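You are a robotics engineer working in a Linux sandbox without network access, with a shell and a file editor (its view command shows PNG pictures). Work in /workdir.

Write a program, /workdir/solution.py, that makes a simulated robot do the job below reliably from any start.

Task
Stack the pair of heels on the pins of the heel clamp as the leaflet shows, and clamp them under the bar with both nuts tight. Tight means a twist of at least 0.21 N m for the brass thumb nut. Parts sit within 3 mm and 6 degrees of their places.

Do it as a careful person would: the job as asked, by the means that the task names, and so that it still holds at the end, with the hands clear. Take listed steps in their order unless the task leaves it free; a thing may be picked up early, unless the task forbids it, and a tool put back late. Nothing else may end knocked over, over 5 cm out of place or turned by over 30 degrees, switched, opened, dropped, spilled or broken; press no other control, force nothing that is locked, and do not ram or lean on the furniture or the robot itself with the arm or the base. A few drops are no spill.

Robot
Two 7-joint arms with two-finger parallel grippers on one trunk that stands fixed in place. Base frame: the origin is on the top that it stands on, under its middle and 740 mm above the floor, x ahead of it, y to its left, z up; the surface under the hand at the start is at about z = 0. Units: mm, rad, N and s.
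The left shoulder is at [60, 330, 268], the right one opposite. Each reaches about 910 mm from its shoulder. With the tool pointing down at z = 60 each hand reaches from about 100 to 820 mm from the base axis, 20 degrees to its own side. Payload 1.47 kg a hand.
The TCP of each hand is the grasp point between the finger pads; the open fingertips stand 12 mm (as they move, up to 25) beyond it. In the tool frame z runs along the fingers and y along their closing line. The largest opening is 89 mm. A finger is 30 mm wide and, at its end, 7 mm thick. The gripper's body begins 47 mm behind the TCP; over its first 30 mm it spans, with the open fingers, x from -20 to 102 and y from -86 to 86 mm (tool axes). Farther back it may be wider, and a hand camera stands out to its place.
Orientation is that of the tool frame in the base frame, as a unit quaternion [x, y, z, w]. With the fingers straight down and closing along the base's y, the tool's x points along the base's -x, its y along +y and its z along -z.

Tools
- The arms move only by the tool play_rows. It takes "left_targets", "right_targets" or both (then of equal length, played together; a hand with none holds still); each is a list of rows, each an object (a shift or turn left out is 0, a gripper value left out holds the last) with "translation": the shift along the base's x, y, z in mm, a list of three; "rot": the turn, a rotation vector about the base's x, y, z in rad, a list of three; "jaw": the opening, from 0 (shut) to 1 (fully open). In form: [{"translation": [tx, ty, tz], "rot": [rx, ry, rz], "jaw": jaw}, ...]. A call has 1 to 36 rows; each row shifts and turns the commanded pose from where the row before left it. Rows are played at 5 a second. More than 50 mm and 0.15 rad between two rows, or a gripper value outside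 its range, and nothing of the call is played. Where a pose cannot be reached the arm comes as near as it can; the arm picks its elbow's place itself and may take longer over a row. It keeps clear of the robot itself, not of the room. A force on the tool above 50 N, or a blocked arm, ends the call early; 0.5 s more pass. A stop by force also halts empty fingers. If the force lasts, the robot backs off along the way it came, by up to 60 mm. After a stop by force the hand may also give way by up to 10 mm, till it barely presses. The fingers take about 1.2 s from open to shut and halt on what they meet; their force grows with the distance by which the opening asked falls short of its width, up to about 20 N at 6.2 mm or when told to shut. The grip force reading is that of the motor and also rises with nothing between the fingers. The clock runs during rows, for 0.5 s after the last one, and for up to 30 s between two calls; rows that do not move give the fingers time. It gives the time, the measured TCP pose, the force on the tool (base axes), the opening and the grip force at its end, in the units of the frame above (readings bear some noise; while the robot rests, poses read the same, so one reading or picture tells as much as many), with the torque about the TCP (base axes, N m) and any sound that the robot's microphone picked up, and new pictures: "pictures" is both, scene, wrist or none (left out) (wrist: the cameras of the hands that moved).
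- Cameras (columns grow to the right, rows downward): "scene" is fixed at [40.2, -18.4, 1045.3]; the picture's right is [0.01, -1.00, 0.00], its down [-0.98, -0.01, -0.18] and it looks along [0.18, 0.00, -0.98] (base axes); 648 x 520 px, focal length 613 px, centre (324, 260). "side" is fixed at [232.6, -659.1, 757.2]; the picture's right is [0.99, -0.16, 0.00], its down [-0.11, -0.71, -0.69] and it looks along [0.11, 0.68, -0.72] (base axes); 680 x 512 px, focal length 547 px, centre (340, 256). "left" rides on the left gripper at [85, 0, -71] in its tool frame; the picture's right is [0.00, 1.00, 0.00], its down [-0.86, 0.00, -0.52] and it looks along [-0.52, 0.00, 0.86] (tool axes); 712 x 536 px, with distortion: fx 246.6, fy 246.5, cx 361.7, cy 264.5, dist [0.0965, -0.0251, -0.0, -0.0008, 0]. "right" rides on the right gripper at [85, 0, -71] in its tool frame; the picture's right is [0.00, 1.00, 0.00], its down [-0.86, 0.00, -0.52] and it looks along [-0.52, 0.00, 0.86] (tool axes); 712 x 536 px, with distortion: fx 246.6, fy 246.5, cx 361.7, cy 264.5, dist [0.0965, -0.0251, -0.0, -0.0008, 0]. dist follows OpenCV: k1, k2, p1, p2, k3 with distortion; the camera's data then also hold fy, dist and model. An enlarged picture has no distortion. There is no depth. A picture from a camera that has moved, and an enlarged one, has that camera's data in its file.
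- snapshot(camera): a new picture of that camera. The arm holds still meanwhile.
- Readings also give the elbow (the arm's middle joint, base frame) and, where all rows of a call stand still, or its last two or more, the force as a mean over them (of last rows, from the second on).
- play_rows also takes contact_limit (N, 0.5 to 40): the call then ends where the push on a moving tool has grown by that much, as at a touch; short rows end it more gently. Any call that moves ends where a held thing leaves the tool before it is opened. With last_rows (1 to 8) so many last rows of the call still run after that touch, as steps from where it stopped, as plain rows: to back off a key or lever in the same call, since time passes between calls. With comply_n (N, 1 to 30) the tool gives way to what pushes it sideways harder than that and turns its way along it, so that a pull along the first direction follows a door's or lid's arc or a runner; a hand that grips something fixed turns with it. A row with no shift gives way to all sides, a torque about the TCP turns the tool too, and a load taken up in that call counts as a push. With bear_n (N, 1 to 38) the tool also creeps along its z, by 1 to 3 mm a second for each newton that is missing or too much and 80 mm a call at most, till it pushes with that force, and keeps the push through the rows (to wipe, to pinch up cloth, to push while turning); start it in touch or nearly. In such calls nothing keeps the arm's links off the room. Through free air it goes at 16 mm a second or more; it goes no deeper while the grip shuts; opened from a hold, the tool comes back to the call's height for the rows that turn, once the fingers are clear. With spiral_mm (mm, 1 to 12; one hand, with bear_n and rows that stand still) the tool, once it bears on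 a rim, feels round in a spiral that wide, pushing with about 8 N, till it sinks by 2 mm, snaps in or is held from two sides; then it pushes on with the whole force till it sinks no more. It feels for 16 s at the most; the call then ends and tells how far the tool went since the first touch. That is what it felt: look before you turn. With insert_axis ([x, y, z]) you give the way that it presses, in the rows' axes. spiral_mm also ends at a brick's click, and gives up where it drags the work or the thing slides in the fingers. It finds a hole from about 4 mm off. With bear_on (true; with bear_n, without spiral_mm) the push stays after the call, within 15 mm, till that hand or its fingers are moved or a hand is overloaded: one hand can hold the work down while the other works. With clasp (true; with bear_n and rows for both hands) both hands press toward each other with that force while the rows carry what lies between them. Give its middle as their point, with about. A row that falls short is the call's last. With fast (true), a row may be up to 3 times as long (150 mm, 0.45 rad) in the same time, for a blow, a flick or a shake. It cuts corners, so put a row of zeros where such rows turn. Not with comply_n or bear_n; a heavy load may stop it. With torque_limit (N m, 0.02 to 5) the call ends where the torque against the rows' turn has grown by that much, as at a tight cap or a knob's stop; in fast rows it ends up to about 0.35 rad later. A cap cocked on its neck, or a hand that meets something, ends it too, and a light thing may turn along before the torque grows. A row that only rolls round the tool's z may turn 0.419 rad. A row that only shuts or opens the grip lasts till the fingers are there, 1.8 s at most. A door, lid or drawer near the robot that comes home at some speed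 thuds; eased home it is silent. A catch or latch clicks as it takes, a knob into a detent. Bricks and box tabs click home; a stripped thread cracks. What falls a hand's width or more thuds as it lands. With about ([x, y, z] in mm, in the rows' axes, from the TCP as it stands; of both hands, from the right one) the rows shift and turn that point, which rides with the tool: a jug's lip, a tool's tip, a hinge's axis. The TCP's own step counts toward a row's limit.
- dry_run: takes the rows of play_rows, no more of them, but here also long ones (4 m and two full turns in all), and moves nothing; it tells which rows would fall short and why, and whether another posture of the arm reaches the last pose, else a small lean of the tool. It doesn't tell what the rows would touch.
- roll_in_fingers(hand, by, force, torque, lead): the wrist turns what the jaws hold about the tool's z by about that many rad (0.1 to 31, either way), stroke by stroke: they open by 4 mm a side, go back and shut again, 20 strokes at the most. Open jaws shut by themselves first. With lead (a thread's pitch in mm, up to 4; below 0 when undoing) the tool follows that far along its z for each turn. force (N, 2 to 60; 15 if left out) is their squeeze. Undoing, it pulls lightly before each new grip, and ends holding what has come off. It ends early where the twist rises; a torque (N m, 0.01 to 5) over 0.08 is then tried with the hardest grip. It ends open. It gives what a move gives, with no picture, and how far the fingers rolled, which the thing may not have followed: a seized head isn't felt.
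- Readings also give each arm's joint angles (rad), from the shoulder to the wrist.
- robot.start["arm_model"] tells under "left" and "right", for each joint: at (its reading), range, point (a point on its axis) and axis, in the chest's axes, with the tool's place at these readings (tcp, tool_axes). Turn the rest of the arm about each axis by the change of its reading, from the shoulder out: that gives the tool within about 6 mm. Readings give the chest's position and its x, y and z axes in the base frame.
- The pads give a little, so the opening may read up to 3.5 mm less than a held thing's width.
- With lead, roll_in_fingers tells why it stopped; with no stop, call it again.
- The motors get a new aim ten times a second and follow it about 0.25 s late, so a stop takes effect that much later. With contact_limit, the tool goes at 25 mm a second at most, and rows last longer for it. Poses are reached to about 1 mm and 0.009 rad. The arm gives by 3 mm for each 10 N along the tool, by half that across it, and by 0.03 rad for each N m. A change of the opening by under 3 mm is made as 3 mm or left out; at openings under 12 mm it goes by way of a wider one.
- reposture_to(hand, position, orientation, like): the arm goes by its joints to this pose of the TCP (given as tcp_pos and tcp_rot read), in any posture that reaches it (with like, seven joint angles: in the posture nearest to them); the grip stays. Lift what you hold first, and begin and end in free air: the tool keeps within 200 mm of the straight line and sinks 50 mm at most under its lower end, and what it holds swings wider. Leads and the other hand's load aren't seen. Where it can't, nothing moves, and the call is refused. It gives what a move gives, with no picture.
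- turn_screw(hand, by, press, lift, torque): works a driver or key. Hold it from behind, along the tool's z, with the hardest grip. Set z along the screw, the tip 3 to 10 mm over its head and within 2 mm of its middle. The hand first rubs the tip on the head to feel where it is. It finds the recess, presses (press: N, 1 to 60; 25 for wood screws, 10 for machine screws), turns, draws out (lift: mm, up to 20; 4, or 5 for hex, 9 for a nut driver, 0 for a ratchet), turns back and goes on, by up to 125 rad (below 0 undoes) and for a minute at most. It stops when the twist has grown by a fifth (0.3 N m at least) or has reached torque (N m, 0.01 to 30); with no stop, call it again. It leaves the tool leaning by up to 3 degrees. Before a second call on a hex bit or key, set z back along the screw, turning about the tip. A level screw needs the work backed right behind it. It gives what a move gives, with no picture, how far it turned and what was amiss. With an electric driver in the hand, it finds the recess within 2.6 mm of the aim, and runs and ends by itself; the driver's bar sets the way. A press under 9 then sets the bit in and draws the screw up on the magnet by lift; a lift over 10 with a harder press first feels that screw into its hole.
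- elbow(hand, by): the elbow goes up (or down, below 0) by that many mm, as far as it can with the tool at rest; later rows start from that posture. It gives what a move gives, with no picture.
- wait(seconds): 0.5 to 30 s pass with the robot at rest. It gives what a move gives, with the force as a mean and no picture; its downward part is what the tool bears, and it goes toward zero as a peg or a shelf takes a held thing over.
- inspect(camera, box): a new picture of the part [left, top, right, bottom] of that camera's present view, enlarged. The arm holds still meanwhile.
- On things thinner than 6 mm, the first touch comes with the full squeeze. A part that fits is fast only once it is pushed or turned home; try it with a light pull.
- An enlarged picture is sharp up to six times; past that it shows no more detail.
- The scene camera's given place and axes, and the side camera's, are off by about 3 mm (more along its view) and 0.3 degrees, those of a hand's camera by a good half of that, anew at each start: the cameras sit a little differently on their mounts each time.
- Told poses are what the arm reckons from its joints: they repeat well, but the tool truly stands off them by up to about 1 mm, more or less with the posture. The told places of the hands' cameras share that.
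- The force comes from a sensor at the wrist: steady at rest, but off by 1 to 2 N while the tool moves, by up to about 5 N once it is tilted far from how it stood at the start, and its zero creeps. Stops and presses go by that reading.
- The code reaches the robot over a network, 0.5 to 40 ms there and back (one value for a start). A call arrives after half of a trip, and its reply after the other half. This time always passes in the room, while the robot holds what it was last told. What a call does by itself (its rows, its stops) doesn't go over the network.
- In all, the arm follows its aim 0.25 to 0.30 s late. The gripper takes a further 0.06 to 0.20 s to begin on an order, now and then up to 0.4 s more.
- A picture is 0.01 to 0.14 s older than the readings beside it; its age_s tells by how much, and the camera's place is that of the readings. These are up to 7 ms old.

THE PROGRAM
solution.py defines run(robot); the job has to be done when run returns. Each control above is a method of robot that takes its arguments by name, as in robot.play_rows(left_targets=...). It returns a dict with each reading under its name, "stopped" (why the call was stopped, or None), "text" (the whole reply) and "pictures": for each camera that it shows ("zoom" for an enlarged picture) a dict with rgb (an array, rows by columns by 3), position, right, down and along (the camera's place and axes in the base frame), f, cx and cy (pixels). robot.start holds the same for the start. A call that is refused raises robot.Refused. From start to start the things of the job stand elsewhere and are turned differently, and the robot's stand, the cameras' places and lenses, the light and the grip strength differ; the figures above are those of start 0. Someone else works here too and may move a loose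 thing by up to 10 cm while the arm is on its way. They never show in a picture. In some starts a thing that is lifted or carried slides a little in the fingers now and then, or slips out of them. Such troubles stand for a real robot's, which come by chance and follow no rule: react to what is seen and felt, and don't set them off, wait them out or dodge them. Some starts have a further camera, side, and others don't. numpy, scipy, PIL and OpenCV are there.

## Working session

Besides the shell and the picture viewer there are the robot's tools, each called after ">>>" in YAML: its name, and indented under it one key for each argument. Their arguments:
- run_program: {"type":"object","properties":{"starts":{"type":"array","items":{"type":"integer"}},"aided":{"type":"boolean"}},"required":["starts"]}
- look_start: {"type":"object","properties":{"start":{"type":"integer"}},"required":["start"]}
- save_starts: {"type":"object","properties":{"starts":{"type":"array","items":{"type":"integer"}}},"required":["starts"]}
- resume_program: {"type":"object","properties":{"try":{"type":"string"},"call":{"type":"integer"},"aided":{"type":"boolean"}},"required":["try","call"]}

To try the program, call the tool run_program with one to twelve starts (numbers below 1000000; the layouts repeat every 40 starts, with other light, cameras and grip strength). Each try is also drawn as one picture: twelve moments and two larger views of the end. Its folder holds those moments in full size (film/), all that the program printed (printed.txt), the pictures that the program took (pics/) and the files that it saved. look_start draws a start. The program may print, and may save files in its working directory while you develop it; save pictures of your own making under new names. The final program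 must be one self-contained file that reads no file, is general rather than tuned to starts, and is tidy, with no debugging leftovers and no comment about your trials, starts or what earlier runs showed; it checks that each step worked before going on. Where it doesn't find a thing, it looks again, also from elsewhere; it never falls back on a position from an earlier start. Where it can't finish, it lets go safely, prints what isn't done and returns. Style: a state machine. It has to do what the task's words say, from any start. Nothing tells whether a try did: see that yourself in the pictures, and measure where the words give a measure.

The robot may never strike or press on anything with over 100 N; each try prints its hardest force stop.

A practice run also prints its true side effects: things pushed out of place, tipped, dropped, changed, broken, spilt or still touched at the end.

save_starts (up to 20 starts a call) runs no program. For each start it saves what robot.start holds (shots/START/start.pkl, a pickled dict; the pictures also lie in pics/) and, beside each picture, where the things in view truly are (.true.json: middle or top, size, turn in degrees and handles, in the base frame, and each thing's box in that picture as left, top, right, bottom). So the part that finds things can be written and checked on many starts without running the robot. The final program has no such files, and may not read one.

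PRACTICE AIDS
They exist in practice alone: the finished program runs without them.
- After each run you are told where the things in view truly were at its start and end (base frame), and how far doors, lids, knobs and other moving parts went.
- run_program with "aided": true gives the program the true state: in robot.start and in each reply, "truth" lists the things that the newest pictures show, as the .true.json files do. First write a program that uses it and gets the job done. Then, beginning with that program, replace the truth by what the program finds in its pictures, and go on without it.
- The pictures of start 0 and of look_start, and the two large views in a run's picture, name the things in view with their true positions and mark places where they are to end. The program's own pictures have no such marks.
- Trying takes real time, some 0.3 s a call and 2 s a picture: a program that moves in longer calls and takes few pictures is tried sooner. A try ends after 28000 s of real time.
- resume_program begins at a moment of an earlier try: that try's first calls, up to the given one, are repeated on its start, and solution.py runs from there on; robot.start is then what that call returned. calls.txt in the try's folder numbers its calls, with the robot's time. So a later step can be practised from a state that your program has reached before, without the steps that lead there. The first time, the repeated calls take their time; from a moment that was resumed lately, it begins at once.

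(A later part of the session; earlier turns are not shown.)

View /workdir/view/m0.png

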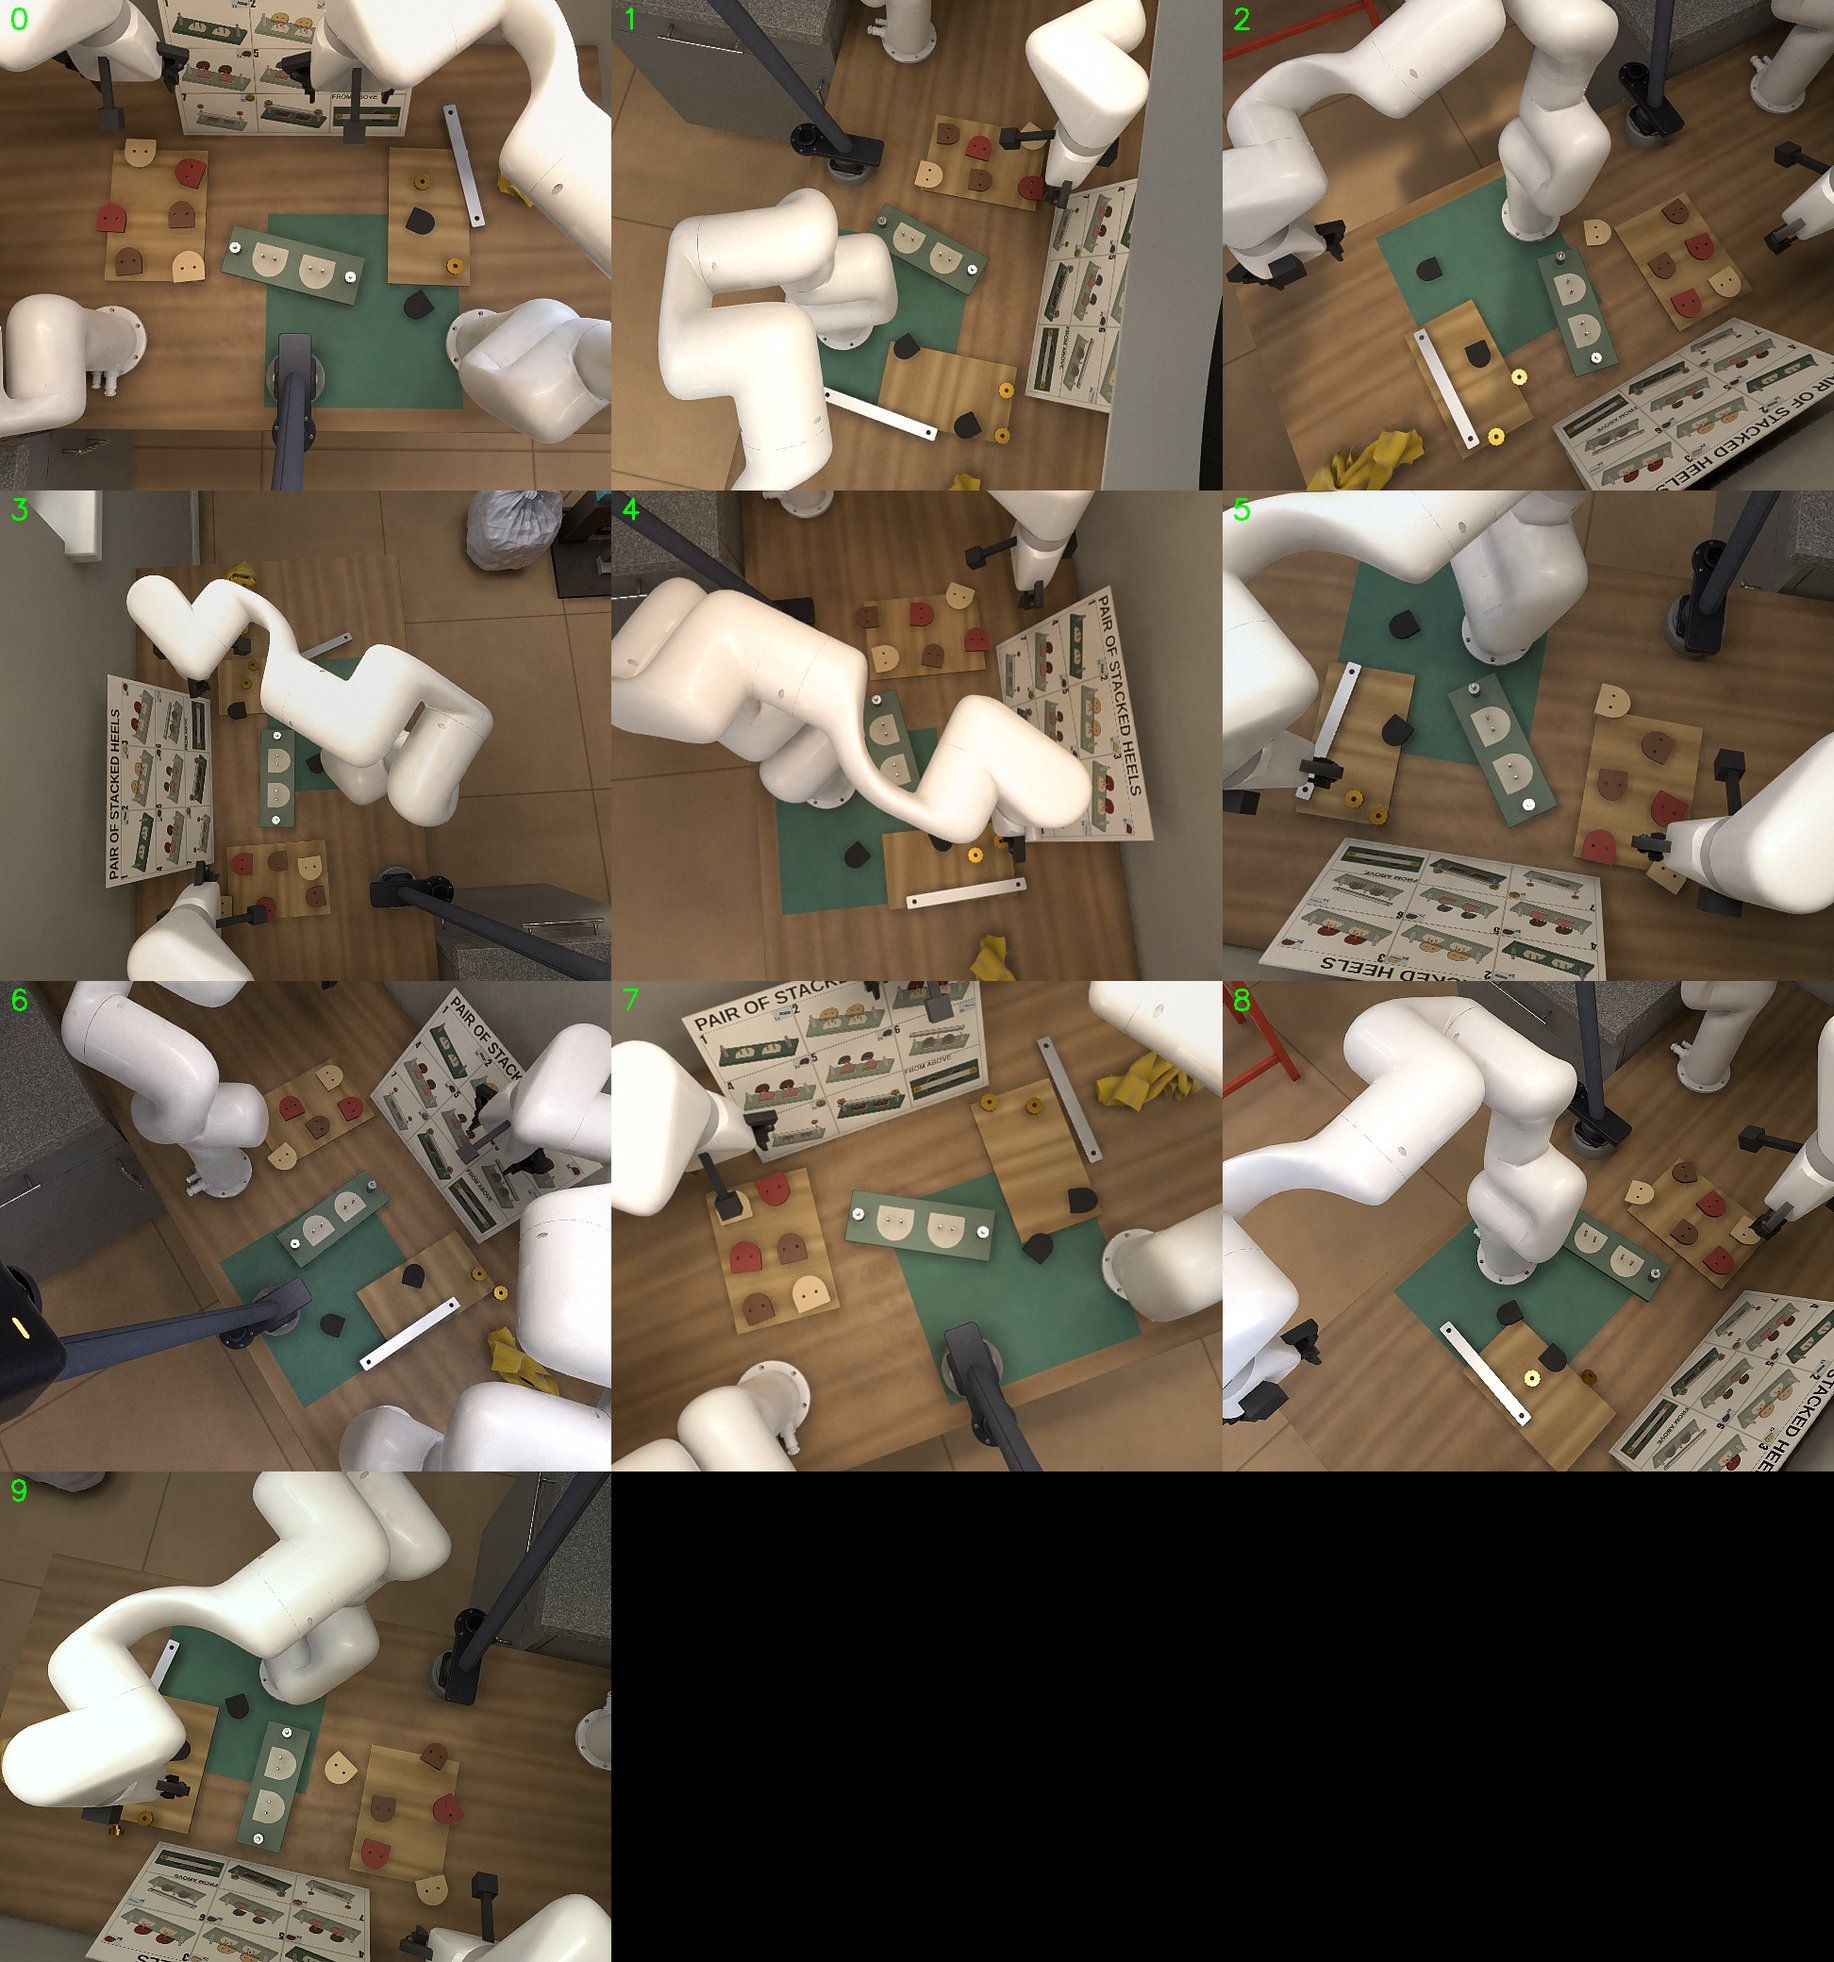

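View /workdir/view/m1.png

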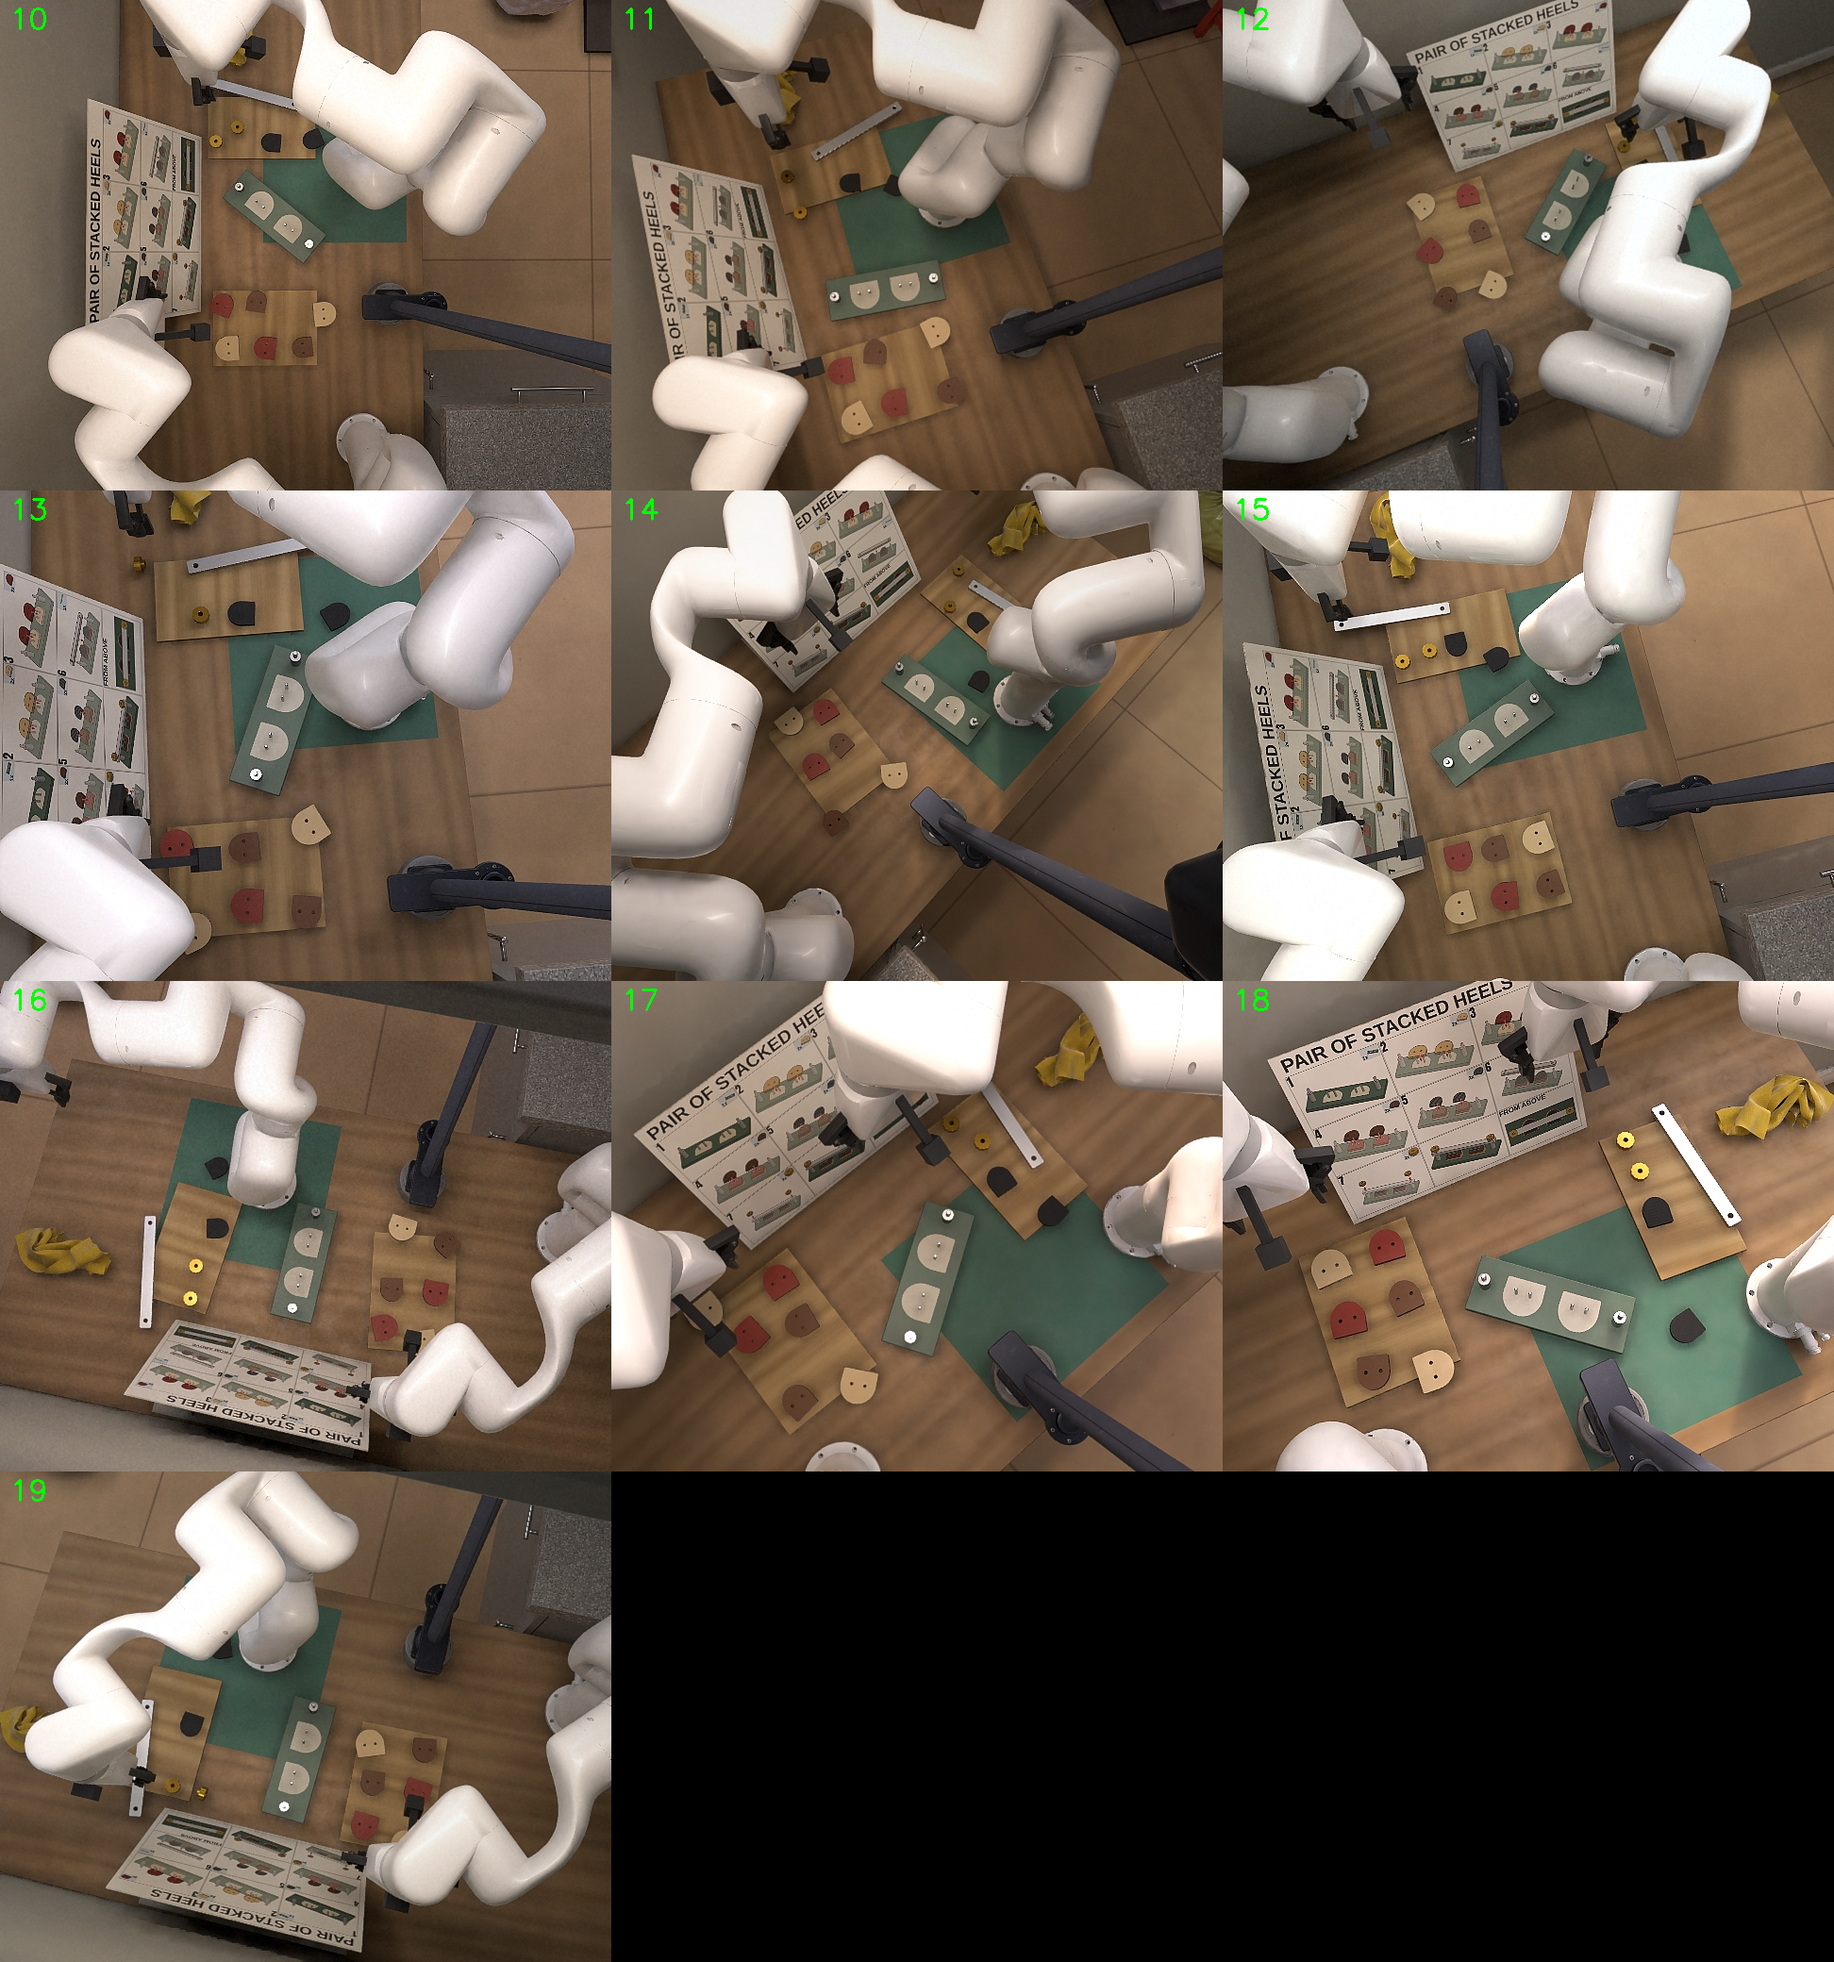

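```bash
cd /workdir; cat > dev/truth.py <<'E'
import json,glob,numpy as np
def truth(s):
    out=[]
    for c in ['scene','side','left','right']:
        try: T=json.load(open(f'/workdir/shots/{s}/pics/000_{c}.true.json'))['things']
        except FileNotFoundError: continue
        for t in T:
            if not any(o['name']==t['name'] and o['centre']==t['centre'] for o in out): out.append(t)
    return out
if __name__=='__main__':
    sizes={}
    for s in range(40):
        T=truth(s)
        L=f'{s} n={len(T)} '
        for t in T:
            sizes.setdefault(t['name'],set()).add(tuple(t['size']))
            if t['name'] in('heel clamp','heel leaflet','clamp bar'): L+=f"{t['name'].split()[-1][:4]}{[int(x) for x in t['centre'][:2]]}@{int(t['yaw'])} "
        for t in T:
            if t['tilt']: L+=f"| {t['name'].split()[0]} {t['name'].split()[-1]} t{t['tilt']} z{t['foot_top_z']} "
        print(L)
    print(sizes)
E
python3 dev/truth.py
```

```text
0 n=15 clam[199, 7]@76 bar[391, -309]@11 leaf[546, 9]@-90 Traceback (most recent call last):
  File "/workdir/dev/truth.py", line 16, in <module>
    sizes.setdefault(t['name'],set()).add(tuple(t['size']))
                                                ~^^^^^^^^
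KeyError: 'size'
```

```bash
cd /workdir; cat > dev/plan.py <<'E'
import sys;sys.path.insert(0,'dev')
from truth import truth
import cv2,numpy as np
col={'heel clamp':(0,120,0),'wide heel lift':(120,190,230),'medium heel lift':(0,0,220),'narrow heel lift':(30,70,120),'rubber heel tip':(0,0,0),'clamp bar':(160,160,160),'brass thumb nut':(0,190,220),'heel leaflet':(200,0,200),'lift board':(200,200,100),'clamp parts board':(200,200,100)}
ims=[]
k=0.2
def P(p): return (int((560-p[1])*k),int((720-p[0])*k))
for s in range(40):
    im=np.full((int(900*k),int(1400*k),3),255,np.uint8)
    cv2.circle(im,P((60,330)),int(65*k),(255,0,0),1);cv2.circle(im,P((60,-330)),int(65*k),(255,0,0),1);cv2.circle(im,P((0,0)),3,(255,0,0),1)
    for t in truth(s):
        a=np.radians(t['yaw']);u=np.array([np.cos(a),np.sin(a)]);v=np.array([-u[1],u[0]]);c=np.array(t['centre'][:2]);w,h=t['size'][:2]
        pts=np.array([P(c+u*w/2*i+v*h/2*j) for i,j in[(1,1),(1,-1),(-1,-1),(-1,1)]])
        if 'board' in t['name'] or 'leaf' in t['name']: cv2.polylines(im,[pts],True,col[t['name']],1)
        else: cv2.fillPoly(im,[pts],col[t['name']])
        if t['name']=='heel clamp': cv2.line(im,P(c),P(c+v*80),(0,0,255),1)
    cv2.putText(im,str(s),(3,15),0,.5,(0,0,0),1);cv2.rectangle(im,(0,0),im.shape[1::-1],(0,0,0))
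    ims.append(im)
cv2.imwrite('view/plan.png',np.vstack([np.hstack(ims[i*5:i*5+5]) for i in range(8)]))
E
python3 dev/plan.py
```

```text
Traceback (most recent call last):
  File "/workdir/dev/plan.py", line 12, in <module>
    a=np.radians(t['yaw']);u=np.array([np.cos(a),np.sin(a)]);v=np.array([-u[1],u[0]]);c=np.array(t['centre'][:2]);w,h=t['size'][:2]
                 ~^^^^^^^
KeyError: 'yaw'
```

View /workdir/view/plan.png

```text
The path /workdir/view/plan.png does not exist. Please provide a valid path.
```

```bash
cd /workdir; python3 - <<'E'
import sys;sys.path.insert(0,'dev')
from truth import truth
n=0
for s in range(40):
    for t in truth(s):
        if 'size' not in t or 'yaw' not in t:
            n+=1
            if n<8: print(s,t)
print(n)
E
```

```text
1 {'name': 'yellow cloth', 'centre': [356.0, -679.0, 16.0], 'corners': [[338.0, -794.0, 1.0], [392.0, -758.0, 5.0], [384.0, -575.0, 25.0], [338.0, -576.0, 21.0]], 'top_z': 56.0, 'own_corners': [[312.0, -683.0, 19.0], [338.0, -794.0, 1.0], [311.0, -631.0, 11.0], [391.0, -608.0, 5.0]], 'lies_open': 0.23, 'box': [357, 501, 391, 520]}
2 {'name': 'yellow cloth', 'centre': [357.0, -829.0, 16.0], 'corners': [[338.0, -944.0, 1.0], [392.0, -907.0, 5.0], [384.0, -725.0, 25.0], [338.0, -725.0, 21.0]], 'top_z': 56.0, 'own_corners': [[312.0, -833.0, 19.0], [338.0, -944.0, 1.0], [311.0, -781.0, 11.0], [391.0, -758.0, 5.0]], 'lies_open': 0.23, 'box': [89, 455, 215, 520]}
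3 {'name': 'yellow cloth', 'centre': [356.0, -779.0, 16.0], 'corners': [[338.0, -894.0, 1.0], [392.0, -858.0, 5.0], [384.0, -675.0, 25.0], [338.0, -676.0, 21.0]], 'top_z': 56.0, 'own_corners': [[312.0, -783.0, 19.0], [338.0, -894.0, 1.0], [311.0, -731.0, 11.0], [391.0, -708.0, 5.0]], 'lies_open': 0.23, 'box': [236, 75, 274, 154]}
5 {'name': 'yellow cloth', 'centre': [356.0, -779.0, 16.0], 'corners': [[338.0, -894.0, 1.0], [392.0, -858.0, 5.0], [384.0, -675.0, 25.0], [338.0, -676.0, 21.0]], 'top_z': 56.0, 'own_corners': [[312.0, -783.0, 19.0], [338.0, -894.0, 1.0], [311.0, -731.0, 11.0], [391.0, -708.0, 5.0]], 'lies_open': 0.23}
8 {'name': 'yellow cloth', 'centre': [357.0, -729.0, 16.0], 'corners': [[338.0, -844.0, 1.0], [392.0, -807.0, 5.0], [384.0, -625.0, 25.0], [338.0, -625.0, 21.0]], 'top_z': 56.0, 'own_corners': [[312.0, -733.0, 19.0], [338.0, -844.0, 1.0], [311.0, -681.0, 11.0], [391.0, -658.0, 5.0]], 'lies_open': 0.23}
10 {'name': 'yellow cloth', 'centre': [356.0, -679.0, 16.0], 'corners': [[338.0, -794.0, 1.0], [392.0, -758.0, 5.0], [384.0, -575.0, 25.0], [338.0, -576.0, 21.0]], 'top_z': 56.0, 'own_corners': [[312.0, -683.0, 19.0], [338.0, -794.0, 1.0], [311.0, -631.0, 11.0], [391.0, -608.0, 5.0]], 'lies_open': 0.23, 'box': [242, 32, 269, 71]}
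11 {'name': 'yellow cloth', 'centre': [356.0, -729.0, 16.0], 'corners': [[338.0, -844.0, 1.0], [392.0, -808.0, 5.0], [384.0, -625.0, 25.0], [338.0, -626.0, 21.0]], 'top_z': 56.0, 'own_corners': [[312.0, -733.0, 19.0], [338.0, -844.0, 1.0], [311.0, -681.0, 11.0], [391.0, -658.0, 5.0]], 'lies_open': 0.23, 'box': [175, 75, 201, 133]}
24
```

```bash
cd /workdir; sed -i "s/            if not any(o/            if 'size' in t and not any(o/" dev/truth.py; python3 dev/truth.py; python3 dev/plan.py
```

```text
0 n=15 clam[199, 7]@76 bar[391, -309]@11 leaf[546, 9]@-90 
1 n=15 clam[197, -153]@162 bar[168, -497]@-8 leaf[544, -197]@-91 
2 n=15 clam[286, -352]@-11 bar[297, -644]@0 leaf[548, -292]@-89 | brass nut t7 z[-1.0, 20.0] 
3 n=15 clam[277, -283]@86 bar[171, -608]@-157 leaf[543, -290]@-90 | wide lift t10 z[0.0, 18.0] | clamp bar t8 z[0.0, 25.0] 
4 n=15 clam[197, -286]@100 bar[321, -587]@-177 leaf[543, -290]@-90 
5 n=15 clam[264, -288]@35 bar[281, -577]@171 leaf[544, -305]@-89 | wide lift t10 z[0.0, 19.0] 
6 n=15 clam[210, 107]@6 bar[212, -184]@-179 leaf[542, 104]@-89 | narrow lift t15 z[0.0, 23.0] | brass nut t7 z[-1.0, 20.0] 
7 n=15 clam[251, -1]@62 bar[373, -325]@2 leaf[543, 10]@-90 | rubber tip t10 z[0.0, 19.0] 
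8 n=14 clam[200, -179]@-171 bar[196, -526]@-3 leaf[550, -255]@-90 | wide lift t13 z[0.0, 24.0] | rubber tip t13 z[-1.0, 19.0] | brass nut t46 z[-8.0, 32.0] 
9 n=15 clam[294, -311]@-2 bar[167, -598]@-10 leaf[545, -297]@-90 | wide lift t14 z[-2.0, 23.0] | narrow lift t17 z[-2.0, 24.0] | brass nut t90 z[-6.0, 33.0] 
10 n=15 clam[270, -208]@141 bar[325, -504]@164 leaf[543, -190]@-90 | wide lift t10 z[0.0, 18.0] | clamp bar t9 z[0.0, 24.0] 
11 n=15 clam[246, -173]@-6 bar[205, -555]@-163 leaf[543, -279]@-89 | rubber tip t13 z[-2.0, 20.0] | brass nut t7 z[-2.0, 20.0] 
12 n=15 clam[282, -297]@130 bar[289, -571]@-4 leaf[543, -290]@-90 | wide lift t12 z[-3.0, 22.0] | narrow lift t14 z[0.0, 24.0] 
13 n=15 clam[222, -299]@68 bar[242, -603]@8 leaf[543, -290]@-90 | brass nut t90 z[-6.0, 33.0] 
14 n=15 clam[204, -195]@-174 bar[223, -486]@-171 leaf[544, -191]@-92 | wide lift t15 z[-3.0, 24.0] | narrow lift t17 z[0.0, 23.0] 
15 n=15 clam[256, -210]@-156 bar[404, -494]@176 leaf[543, -190]@-90 
16 n=15 clam[221, -215]@178 bar[307, -537]@-168 leaf[494, -248]@-91 | wide lift t11 z[0.0, 21.0] 
17 n=15 clam[222, 11]@-58 bar[365, -279]@171 leaf[548, 2]@-91 | wide lift t13 z[-3.0, 23.0] 
18 n=15 clam[194, 11]@51 bar[316, -302]@-175 leaf[541, 43]@-88 
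19 n=15 clam[286, -209]@-3 bar[359, -522]@10 leaf[543, -240]@-90 | brass nut t90 z[-6.0, 33.0] 
20 n=15 clam[276, 78]@148 bar[172, -194]@-15 leaf[543, 110]@-90 
21 n=15 clam[195, 3]@43 bar[288, -275]@-2 leaf[543, 10]@-90 | wide lift t11 z[-2.0, 21.0] 
22 n=15 clam[201, 3]@55 bar[293, -275]@0 leaf[545, 24]@-90 | brass nut t48 z[-8.0, 32.0] 
23 n=14 clam[214, 81]@173 bar[298, -290]@3 leaf[543, 10]@-90 | brass nut t47 z[-8.0, 32.0] 
24 n=15 clam[296, 58]@173 bar[382, -300]@15 leaf[543, 10]@-90 
25 n=15 clam[252, -205]@-40 bar[412, -491]@17 leaf[543, -190]@-90 | wide lift t11 z[-2.0, 21.0] | rubber tip t16 z[0.0, 20.0] 
26 n=15 clam[246, 23]@13 bar[299, -296]@5 leaf[543, 10]@-90 
27 n=15 clam[237, -288]@-72 bar[162, -570]@160 leaf[543, -290]@-90 | wide lift t13 z[0.0, 21.0] 
28 n=15 clam[290, -204]@12 bar[293, -475]@0 leaf[543, -189]@-92 | rubber tip t13 z[-2.0, 20.0] 
29 n=15 clam[293, -251]@165 bar[262, -610]@-14 leaf[543, -290]@-90 | wide lift t10 z[0.0, 20.0] | rubber tip t15 z[0.0, 20.0] | clamp bar t10 z[0.0, 24.0] 
30 n=15 clam[216, 1]@-90 bar[294, -284]@-2 leaf[543, 10]@-90 | wide lift t14 z[-1.0, 23.0] 
31 n=15 clam[274, -80]@9 bar[250, -400]@-177 leaf[543, -90]@-90 | wide lift t13 z[-2.0, 23.0] | brass nut t90 z[-6.0, 33.0] 
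32 n=15 clam[285, -215]@177 bar[429, -472]@9 leaf[543, -190]@-90 | wide lift t12 z[-2.0, 21.0] | rubber tip t17 z[0.0, 25.0] | clamp bar t4 z[0.0, 25.0] 
33 n=15 clam[211, -194]@93 bar[254, -487]@-13 leaf[543, -190]@-90 
34 n=15 clam[272, -316]@165 bar[299, -561]@4 leaf[549, -363]@-90 | wide lift t12 z[0.0, 24.0] | wide lift t11 z[0.0, 21.0] 
35 n=15 clam[286, -336]@-145 bar[363, -637]@167 leaf[543, -340]@-90 
36 n=15 clam[222, -183]@158 bar[296, -555]@-12 leaf[499, -245]@-90 | rubber tip t16 z[-2.0, 22.0] 
37 n=15 clam[226, 91]@5 bar[293, -275]@0 leaf[543, 10]@-90 | rubber tip t11 z[-1.0, 18.0] | brass nut t7 z[-2.0, 20.0] 
38 n=14 clam[261, -302]@-88 bar[349, -602]@20 leaf[549, -251]@-90 | rubber tip t11 z[0.0, 17.0] | brass nut t44 z[-9.0, 33.0] 
39 n=15 clam[263, -359]@-141 bar[304, -617]@-170 leaf[541, -302]@-90 | wide lift t10 z[0.0, 21.0] | wide lift t12 z[-3.0, 22.0] | rubber tip t14 z[-2.0, 21.0] 
{'heel clamp': {(250.0, 90.0, 65.0)}, 'wide heel lift': {(58.0, 55.0, 8.0)}, 'medium heel lift': {(52.0, 52.0, 8.0)}, 'narrow heel lift': {(48.0, 50.0, 8.0)}, 'rubber heel tip': {(44.0, 48.0, 8.0)}, 'clamp bar': {(240.0, 24.0, 10.0)}, 'brass thumb nut': {(30.0, 30.0, 17.0)}, 'heel leaflet': {(420.0, 193.0, 265.0)}, 'lift board': {(180.0, 250.0, 8.0)}, 'clamp parts board': {(150.0, 260.0, 8.0)}, 'label feeder': {(120.0, 118.0, 75.0)}}Traceback (most recent call last):
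  File "/workdir/dev/plan.py", line 15, in <module>
    else: cv2.fillPoly(im,[pts],col[t['name']])
                                ~~~^^^^^^^^^^^
KeyError: 'label feeder'
```

View /workdir/view/plan.png

```text
The path /workdir/view/plan.png does not exist. Please provide a valid path.
```

```bash
cd /workdir; sed -i "s/col\[t\['name'\]\]/col.get(t['name'],(255,100,0))/g" dev/plan.py; python3 dev/plan.py; grep -l "label feeder" shots/*/pics/*.true.json | head -5
```

```text
shots/1/pics/000_left.true.json
shots/1/pics/000_right.true.json
shots/1/pics/000_scene.true.json
shots/1/pics/000_side.true.json
```

View /workdir/view/plan.png

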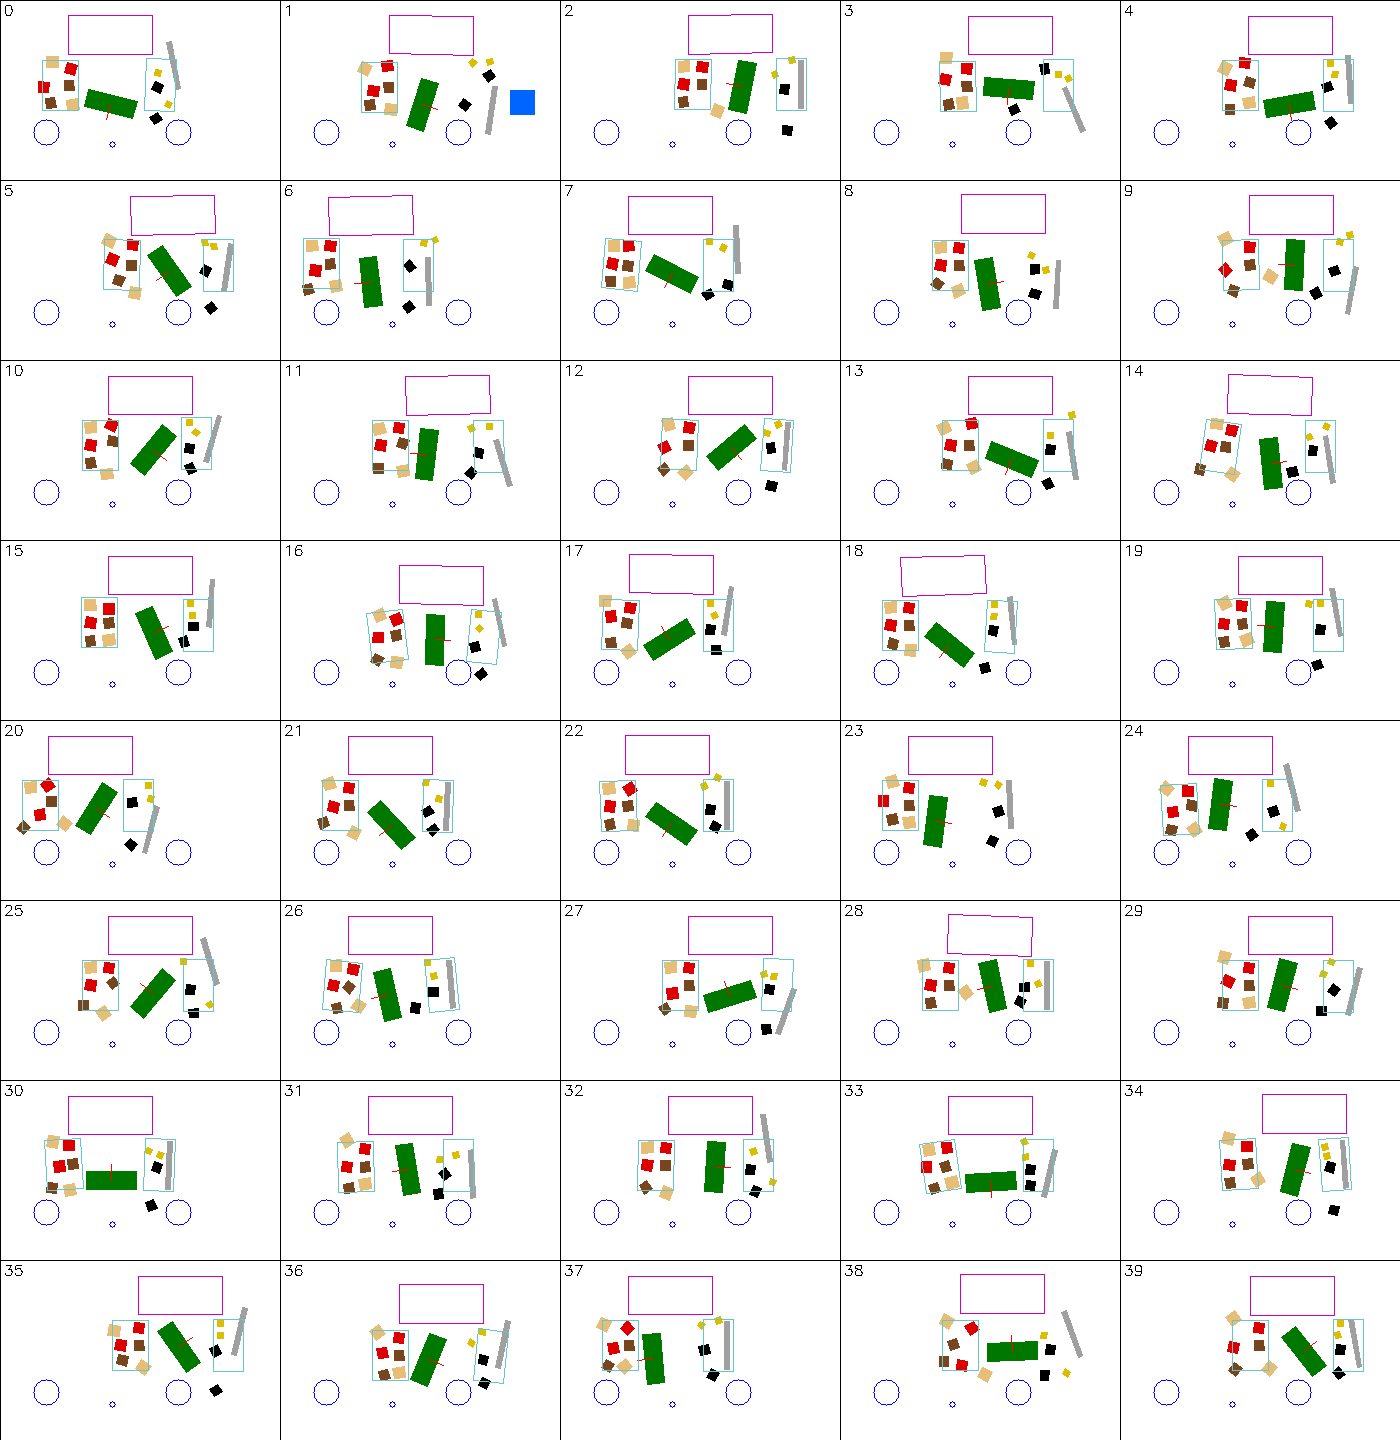

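```bash
cd /workdir; cat > dev/lib0.py <<'E'
import numpy as np, cv2, pickle
from scipy.spatial.transform import Rotation as Rot
class Rb:
    def __init__(s,robot):
        s.r=robot; s.last=dict(robot.start); s.n=0
    def upd(s,rep):
        for k,v in rep.items(): s.last[k]=v
        return rep
    def pose(s,h): return np.array(s.last[h+'_tcp_pos'],float),Rot.from_quat(s.last[h+'_tcp_rot']).as_matrix()
    def rows(s,h,p,R,jaw=None,step=40,rs=0.14):
        p0,R0=s.pose(h); d=np.array(p,float)-p0; w=Rot.from_matrix(R@R0.T).as_rotvec()
        n=int(max(1,np.ceil(np.linalg.norm(d)/step),np.ceil(np.linalg.norm(w)/rs)))
        row={'translation':(d/n).tolist(),'rot':(w/n).tolist()}
        if jaw is not None: row['jaw']=jaw
        return [dict(row) for _ in range(n)]
    def move(s,h,p,R,jaw=None,step=40,rs=0.14,**k):
        rows=s.rows(h,p,R,jaw,step,rs)
        for i in range(0,len(rows),36):
            rep=s.upd(s.r.play_rows(**{h+'_targets':rows[i:i+36]},**k))
        return rep
    def jaw(s,h,j,n=1):
        return s.upd(s.r.play_rows(**{h+'_targets':[{'jaw':j}]*n}))
    def save(s,name,pic):
        cv2.imwrite(name+'.png',pic['rgb'][:,:,::-1]); pickle.dump((pic,{k:v for k,v in s.last.items() if k not in('pictures',)}),open(name+'.pkl','wb'))
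def down(yaw,pitch=0):
    # tool x points to heading yaw (deg)
    a=np.radians(yaw); x=np.array([np.cos(a),np.sin(a),0]); z=np.array([0,0,-1.]); R=np.column_stack([x,np.cross(z,x),z])
    return R@Rot.from_euler('y',pitch,degrees=True).as_matrix()
E
cat dev/lib0.py > solution.py; cat >> solution.py <<'E'
def run(robot):
    b=Rb(robot)
    print([m for m in dir(robot) if not m.startswith('_')])
    rep=b.move('right',[400,0,300],down(180,-20)); print(rep['text'])
    rep=robot.snapshot(camera='right'); print(rep['text'],rep.keys()); b.save('leaf0',rep['pictures']['right'])
    rep=b.move('right',[330,0,270],down(180,-30)); print(rep['text'])
    rep=robot.snapshot(camera='right'); b.save('leaf1',rep['pictures']['right'])
    rep=robot.inspect(camera='right',box=[200,100,520,400]); print(rep['text'],rep.keys(),{k:(v if k!='rgb' else v.shape) for k,v in rep['pictures']['zoom'].items()}); b.save('leaf2',rep['pictures']['zoom'])
    rep=b.move('right',[220,7,120],down(166)); print(rep['text'])
    rep=robot.snapshot(camera='right'); b.save('cl0',rep['pictures']['right'])
    rep=robot.inspect(camera='right',box=[200,80,520,320]); print({k:(v if k!='rgb' else v.shape) for k,v in rep['pictures']['zoom'].items()}); b.save('cl1',rep['pictures']['zoom'])
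    rep=robot.inspect(camera='right',box=[300,150,400,250]); print({k:(v if k!='rgb' else v.shape) for k,v in rep['pictures']['zoom'].items()}); b.save('cl2',rep['pictures']['zoom'])
    rep=robot.inspect(camera='right',box=[0,0,712,536]); print({k:(v if k!='rgb' else v.shape) for k,v in rep['pictures']['zoom'].items()}); b.save('cl3',rep['pictures']['zoom'])
    rep=robot.inspect(camera='scene',box=[220,220,400,340]); print({k:(v if k!='rgb' else v.shape) for k,v in rep['pictures']['zoom'].items()}); b.save('cl4',rep['pictures']['zoom'])
    rep=robot.dry_run(right_targets=[{'translation':[-100,-200,-100]},{'translation':[-50,-100,0]}]); print(rep)
    print(rep.get('truth'))
E
```

```text
(no output)
```

>>> run_program:
  starts: [0]
  aided: true

```text
start 0: the program ran to its end; ended at 4 s after 12 calls; force stops 0; side effects: none; picture: runs/003_start0/film.png
truly, at the start (base frame, mm): heel clamp middle [199.0, 7.0, 32.0], turned 76.0 degrees; wide heel lift middle [196.0, 196.0, 12.0], turned -83.0 degrees; wide heel lift middle [409.0, 297.0, 12.0], turned 88.0 degrees; medium heel lift middle [374.0, 204.0, 12.0], turned -19.0 degrees; medium heel lift middle [284.0, 342.0, 12.0], turned -93.0 degrees; narrow heel lift middle [292.0, 214.0, 12.0], turned -87.0 degrees; narrow heel lift middle [204.0, 306.0, 12.0], turned -83.0 degrees; rubber heel tip middle [127.0, -218.0, 4.0], turned 34.0 degrees; rubber heel tip middle [281.0, -229.0, 12.0], turned 156.0 degrees; clamp bar middle [391.0, -309.0, 13.0], turned 11.0 degrees; brass thumb nut middle [355.0, -230.0, 17.0], turned -6.0 degrees; brass thumb nut middle [198.0, -284.0, 17.0], turned 56.0 degrees; heel leaflet middle [546.0, 9.0, 133.0], turned -90.0 degrees; lift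 board middle [293.0, 260.0, 4.0], turned -90.0 degrees; clamp parts board middle [295.0, -243.0, 4.0], turned -92.0 degrees
truly, at the end (base frame, mm): heel clamp middle [199.0, 7.0, 32.0], turned 76.0 degrees; wide heel lift middle [196.0, 196.0, 12.0], turned -83.0 degrees; wide heel lift middle [409.0, 297.0, 12.0], turned 88.0 degrees; medium heel lift middle [374.0, 204.0, 12.0], turned -19.0 degrees; medium heel lift middle [284.0, 342.0, 12.0], turned -93.0 degrees; narrow heel lift middle [292.0, 214.0, 12.0], turned -87.0 degrees; narrow heel lift middle [204.0, 306.0, 12.0], turned -83.0 degrees; rubber heel tip middle [127.0, -218.0, 4.0], turned 34.0 degrees; rubber heel tip middle [281.0, -229.0, 12.0], turned 156.0 degrees; clamp bar middle [391.0, -309.0, 13.0], turned 11.0 degrees; brass thumb nut middle [355.0, -230.0, 17.0], turned -6.0 degrees; brass thumb nut middle [198.0, -284.0, 17.0], turned 56.0 degrees; clamp parts board middle [295.0, -243.0, 4.0], turned -92.0 degrees; lift board middle [293.0, 260.0, 4.0], turned -90.0 degrees; heel leaflet middle [546.0, 9.0, 133.0], turned -90.0 degrees
, 'centre': [295.0, -243.0, 4.0], 'size': [150.0, 260.0, 8.0], 'yaw': -92.0, 'tilt': 0, 'foot_top_z': [0.0, 8.0]}, {'name': 'lift board', 'centre': [293.0, 260.0, 4.0], 'size': [180.0, 250.0, 8.0], 'yaw': -90.0, 'tilt': 0, 'foot_top_z': [0.0, 8.0]}, {'name': 'heel leaflet', 'centre': [546.0, 9.0, 133.0], 'size': [420.0, 193.0, 265.0], 'yaw': -90.0, 'tilt': 0, 'foot_top_z': [0.0, 265.0]}], 'pictures': {}}
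[{'name': 'heel clamp', 'centre': [199.0, 7.0, 32.0], 'size': [250.0, 90.0, 65.0], 'yaw': 76.0, 'tilt': 0, 'foot_top_z': [0.0, 65.0]}, {'name': 'wide heel lift', 'centre': [196.0, 196.0, 12.0], 'size': [58.0, 55.0, 8.0], 'yaw': -83.0, 'tilt': 0, 'foot_top_z': [8.0, 16.0]}, {'name': 'wide heel lift', 'centre': [409.0, 297.0, 12.0], 'size': [58.0, 55.0, 8.0], 'yaw': 88.0, 'tilt': 0, 'foot_top_z': [8.0, 16.0]}, {'name': 'medium heel lift', 'centre': [374.0, 204.0, 12.0], 'size': [52.0, 52.0, 8.0], 'yaw': -19.0, 'tilt': 0, 'foot_top_z': [8.0, 16.0]}, {'name': 'medium heel lift', 'centre': [284.0, 342.0, 12.0], 'size': [52.0, 52.0, 8.0], 'yaw': -93.0, 'tilt': 0, 'foot_top_z': [8.0, 16.0]}, {'name': 'narrow heel lift', 'centre': [292.0, 214.0, 12.0], 'size': [48.0, 50.0, 8.0], 'yaw': -87.0, 'tilt': 0, 'foot_top_z': [8.0, 16.0]}, {'name': 'narrow heel lift', 'centre': [204.0, 306.0, 12.0], 'size': [48.0, 50.0, 8.0], 'yaw': -83.0, 'tilt': 0, 'foot_top_z': [8.0, 16.0]}, {'name': 'rubber heel tip', 'centre': [127.0, -218.0, 4.0], 'size': [44.0, 48.0, 8.0], 'yaw': 34.0, 'tilt': 0, 'foot_top_z': [0.0, 8.0]}, {'name': 'rubber heel tip', 'centre': [281.0, -229.0, 12.0], 'size': [44.0, 48.0, 8.0], 'yaw': 156.0, 'tilt': 0, 'foot_top_z': [8.0, 16.0]}, {'name': 'clamp bar', 'centre': [391.0, -309.0, 13.0], 'size': [240.0, 24.0, 10.0], 'yaw': 11.0, 'tilt': 0, 'foot_top_z': [8.0, 18.0]}, {'name': 'brass thumb nut', 'centre': [355.0, -230.0, 17.0], 'size': [30.0, 30.0, 17.0], 'yaw': -6.0, 'tilt': 0, 'foot_top_z': [8.0, 25.0]}, {'name': 'brass thumb nut', 'centre': [198.0, -284.0, 17.0], 'size': [30.0, 30.0, 17.0], 'yaw': 56.0, 'tilt': 0, 'foot_top_z': [8.0, 25.0]}, {'name': 'clamp parts board', 'centre': [295.0, -243.0, 4.0], 'size': [150.0, 260.0, 8.0], 'yaw': -92.0, 'tilt': 0, 'foot_top_z':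 [0.0, 8.0]}, {'name': 'lift board', 'centre': [293.0, 260.0, 4.0], 'size': [180.0, 250.0, 8.0], 'yaw': -90.0, 'tilt': 0, 'foot_top_z': [0.0, 8.0]}, {'name': 'heel leaflet', 'centre': [546.0, 9.0, 133.0], 'size': [420.0, 193.0, 265.0], 'yaw': -90.0, 'tilt': 0, 'foot_top_z': [0.0, 265.0]}]
```

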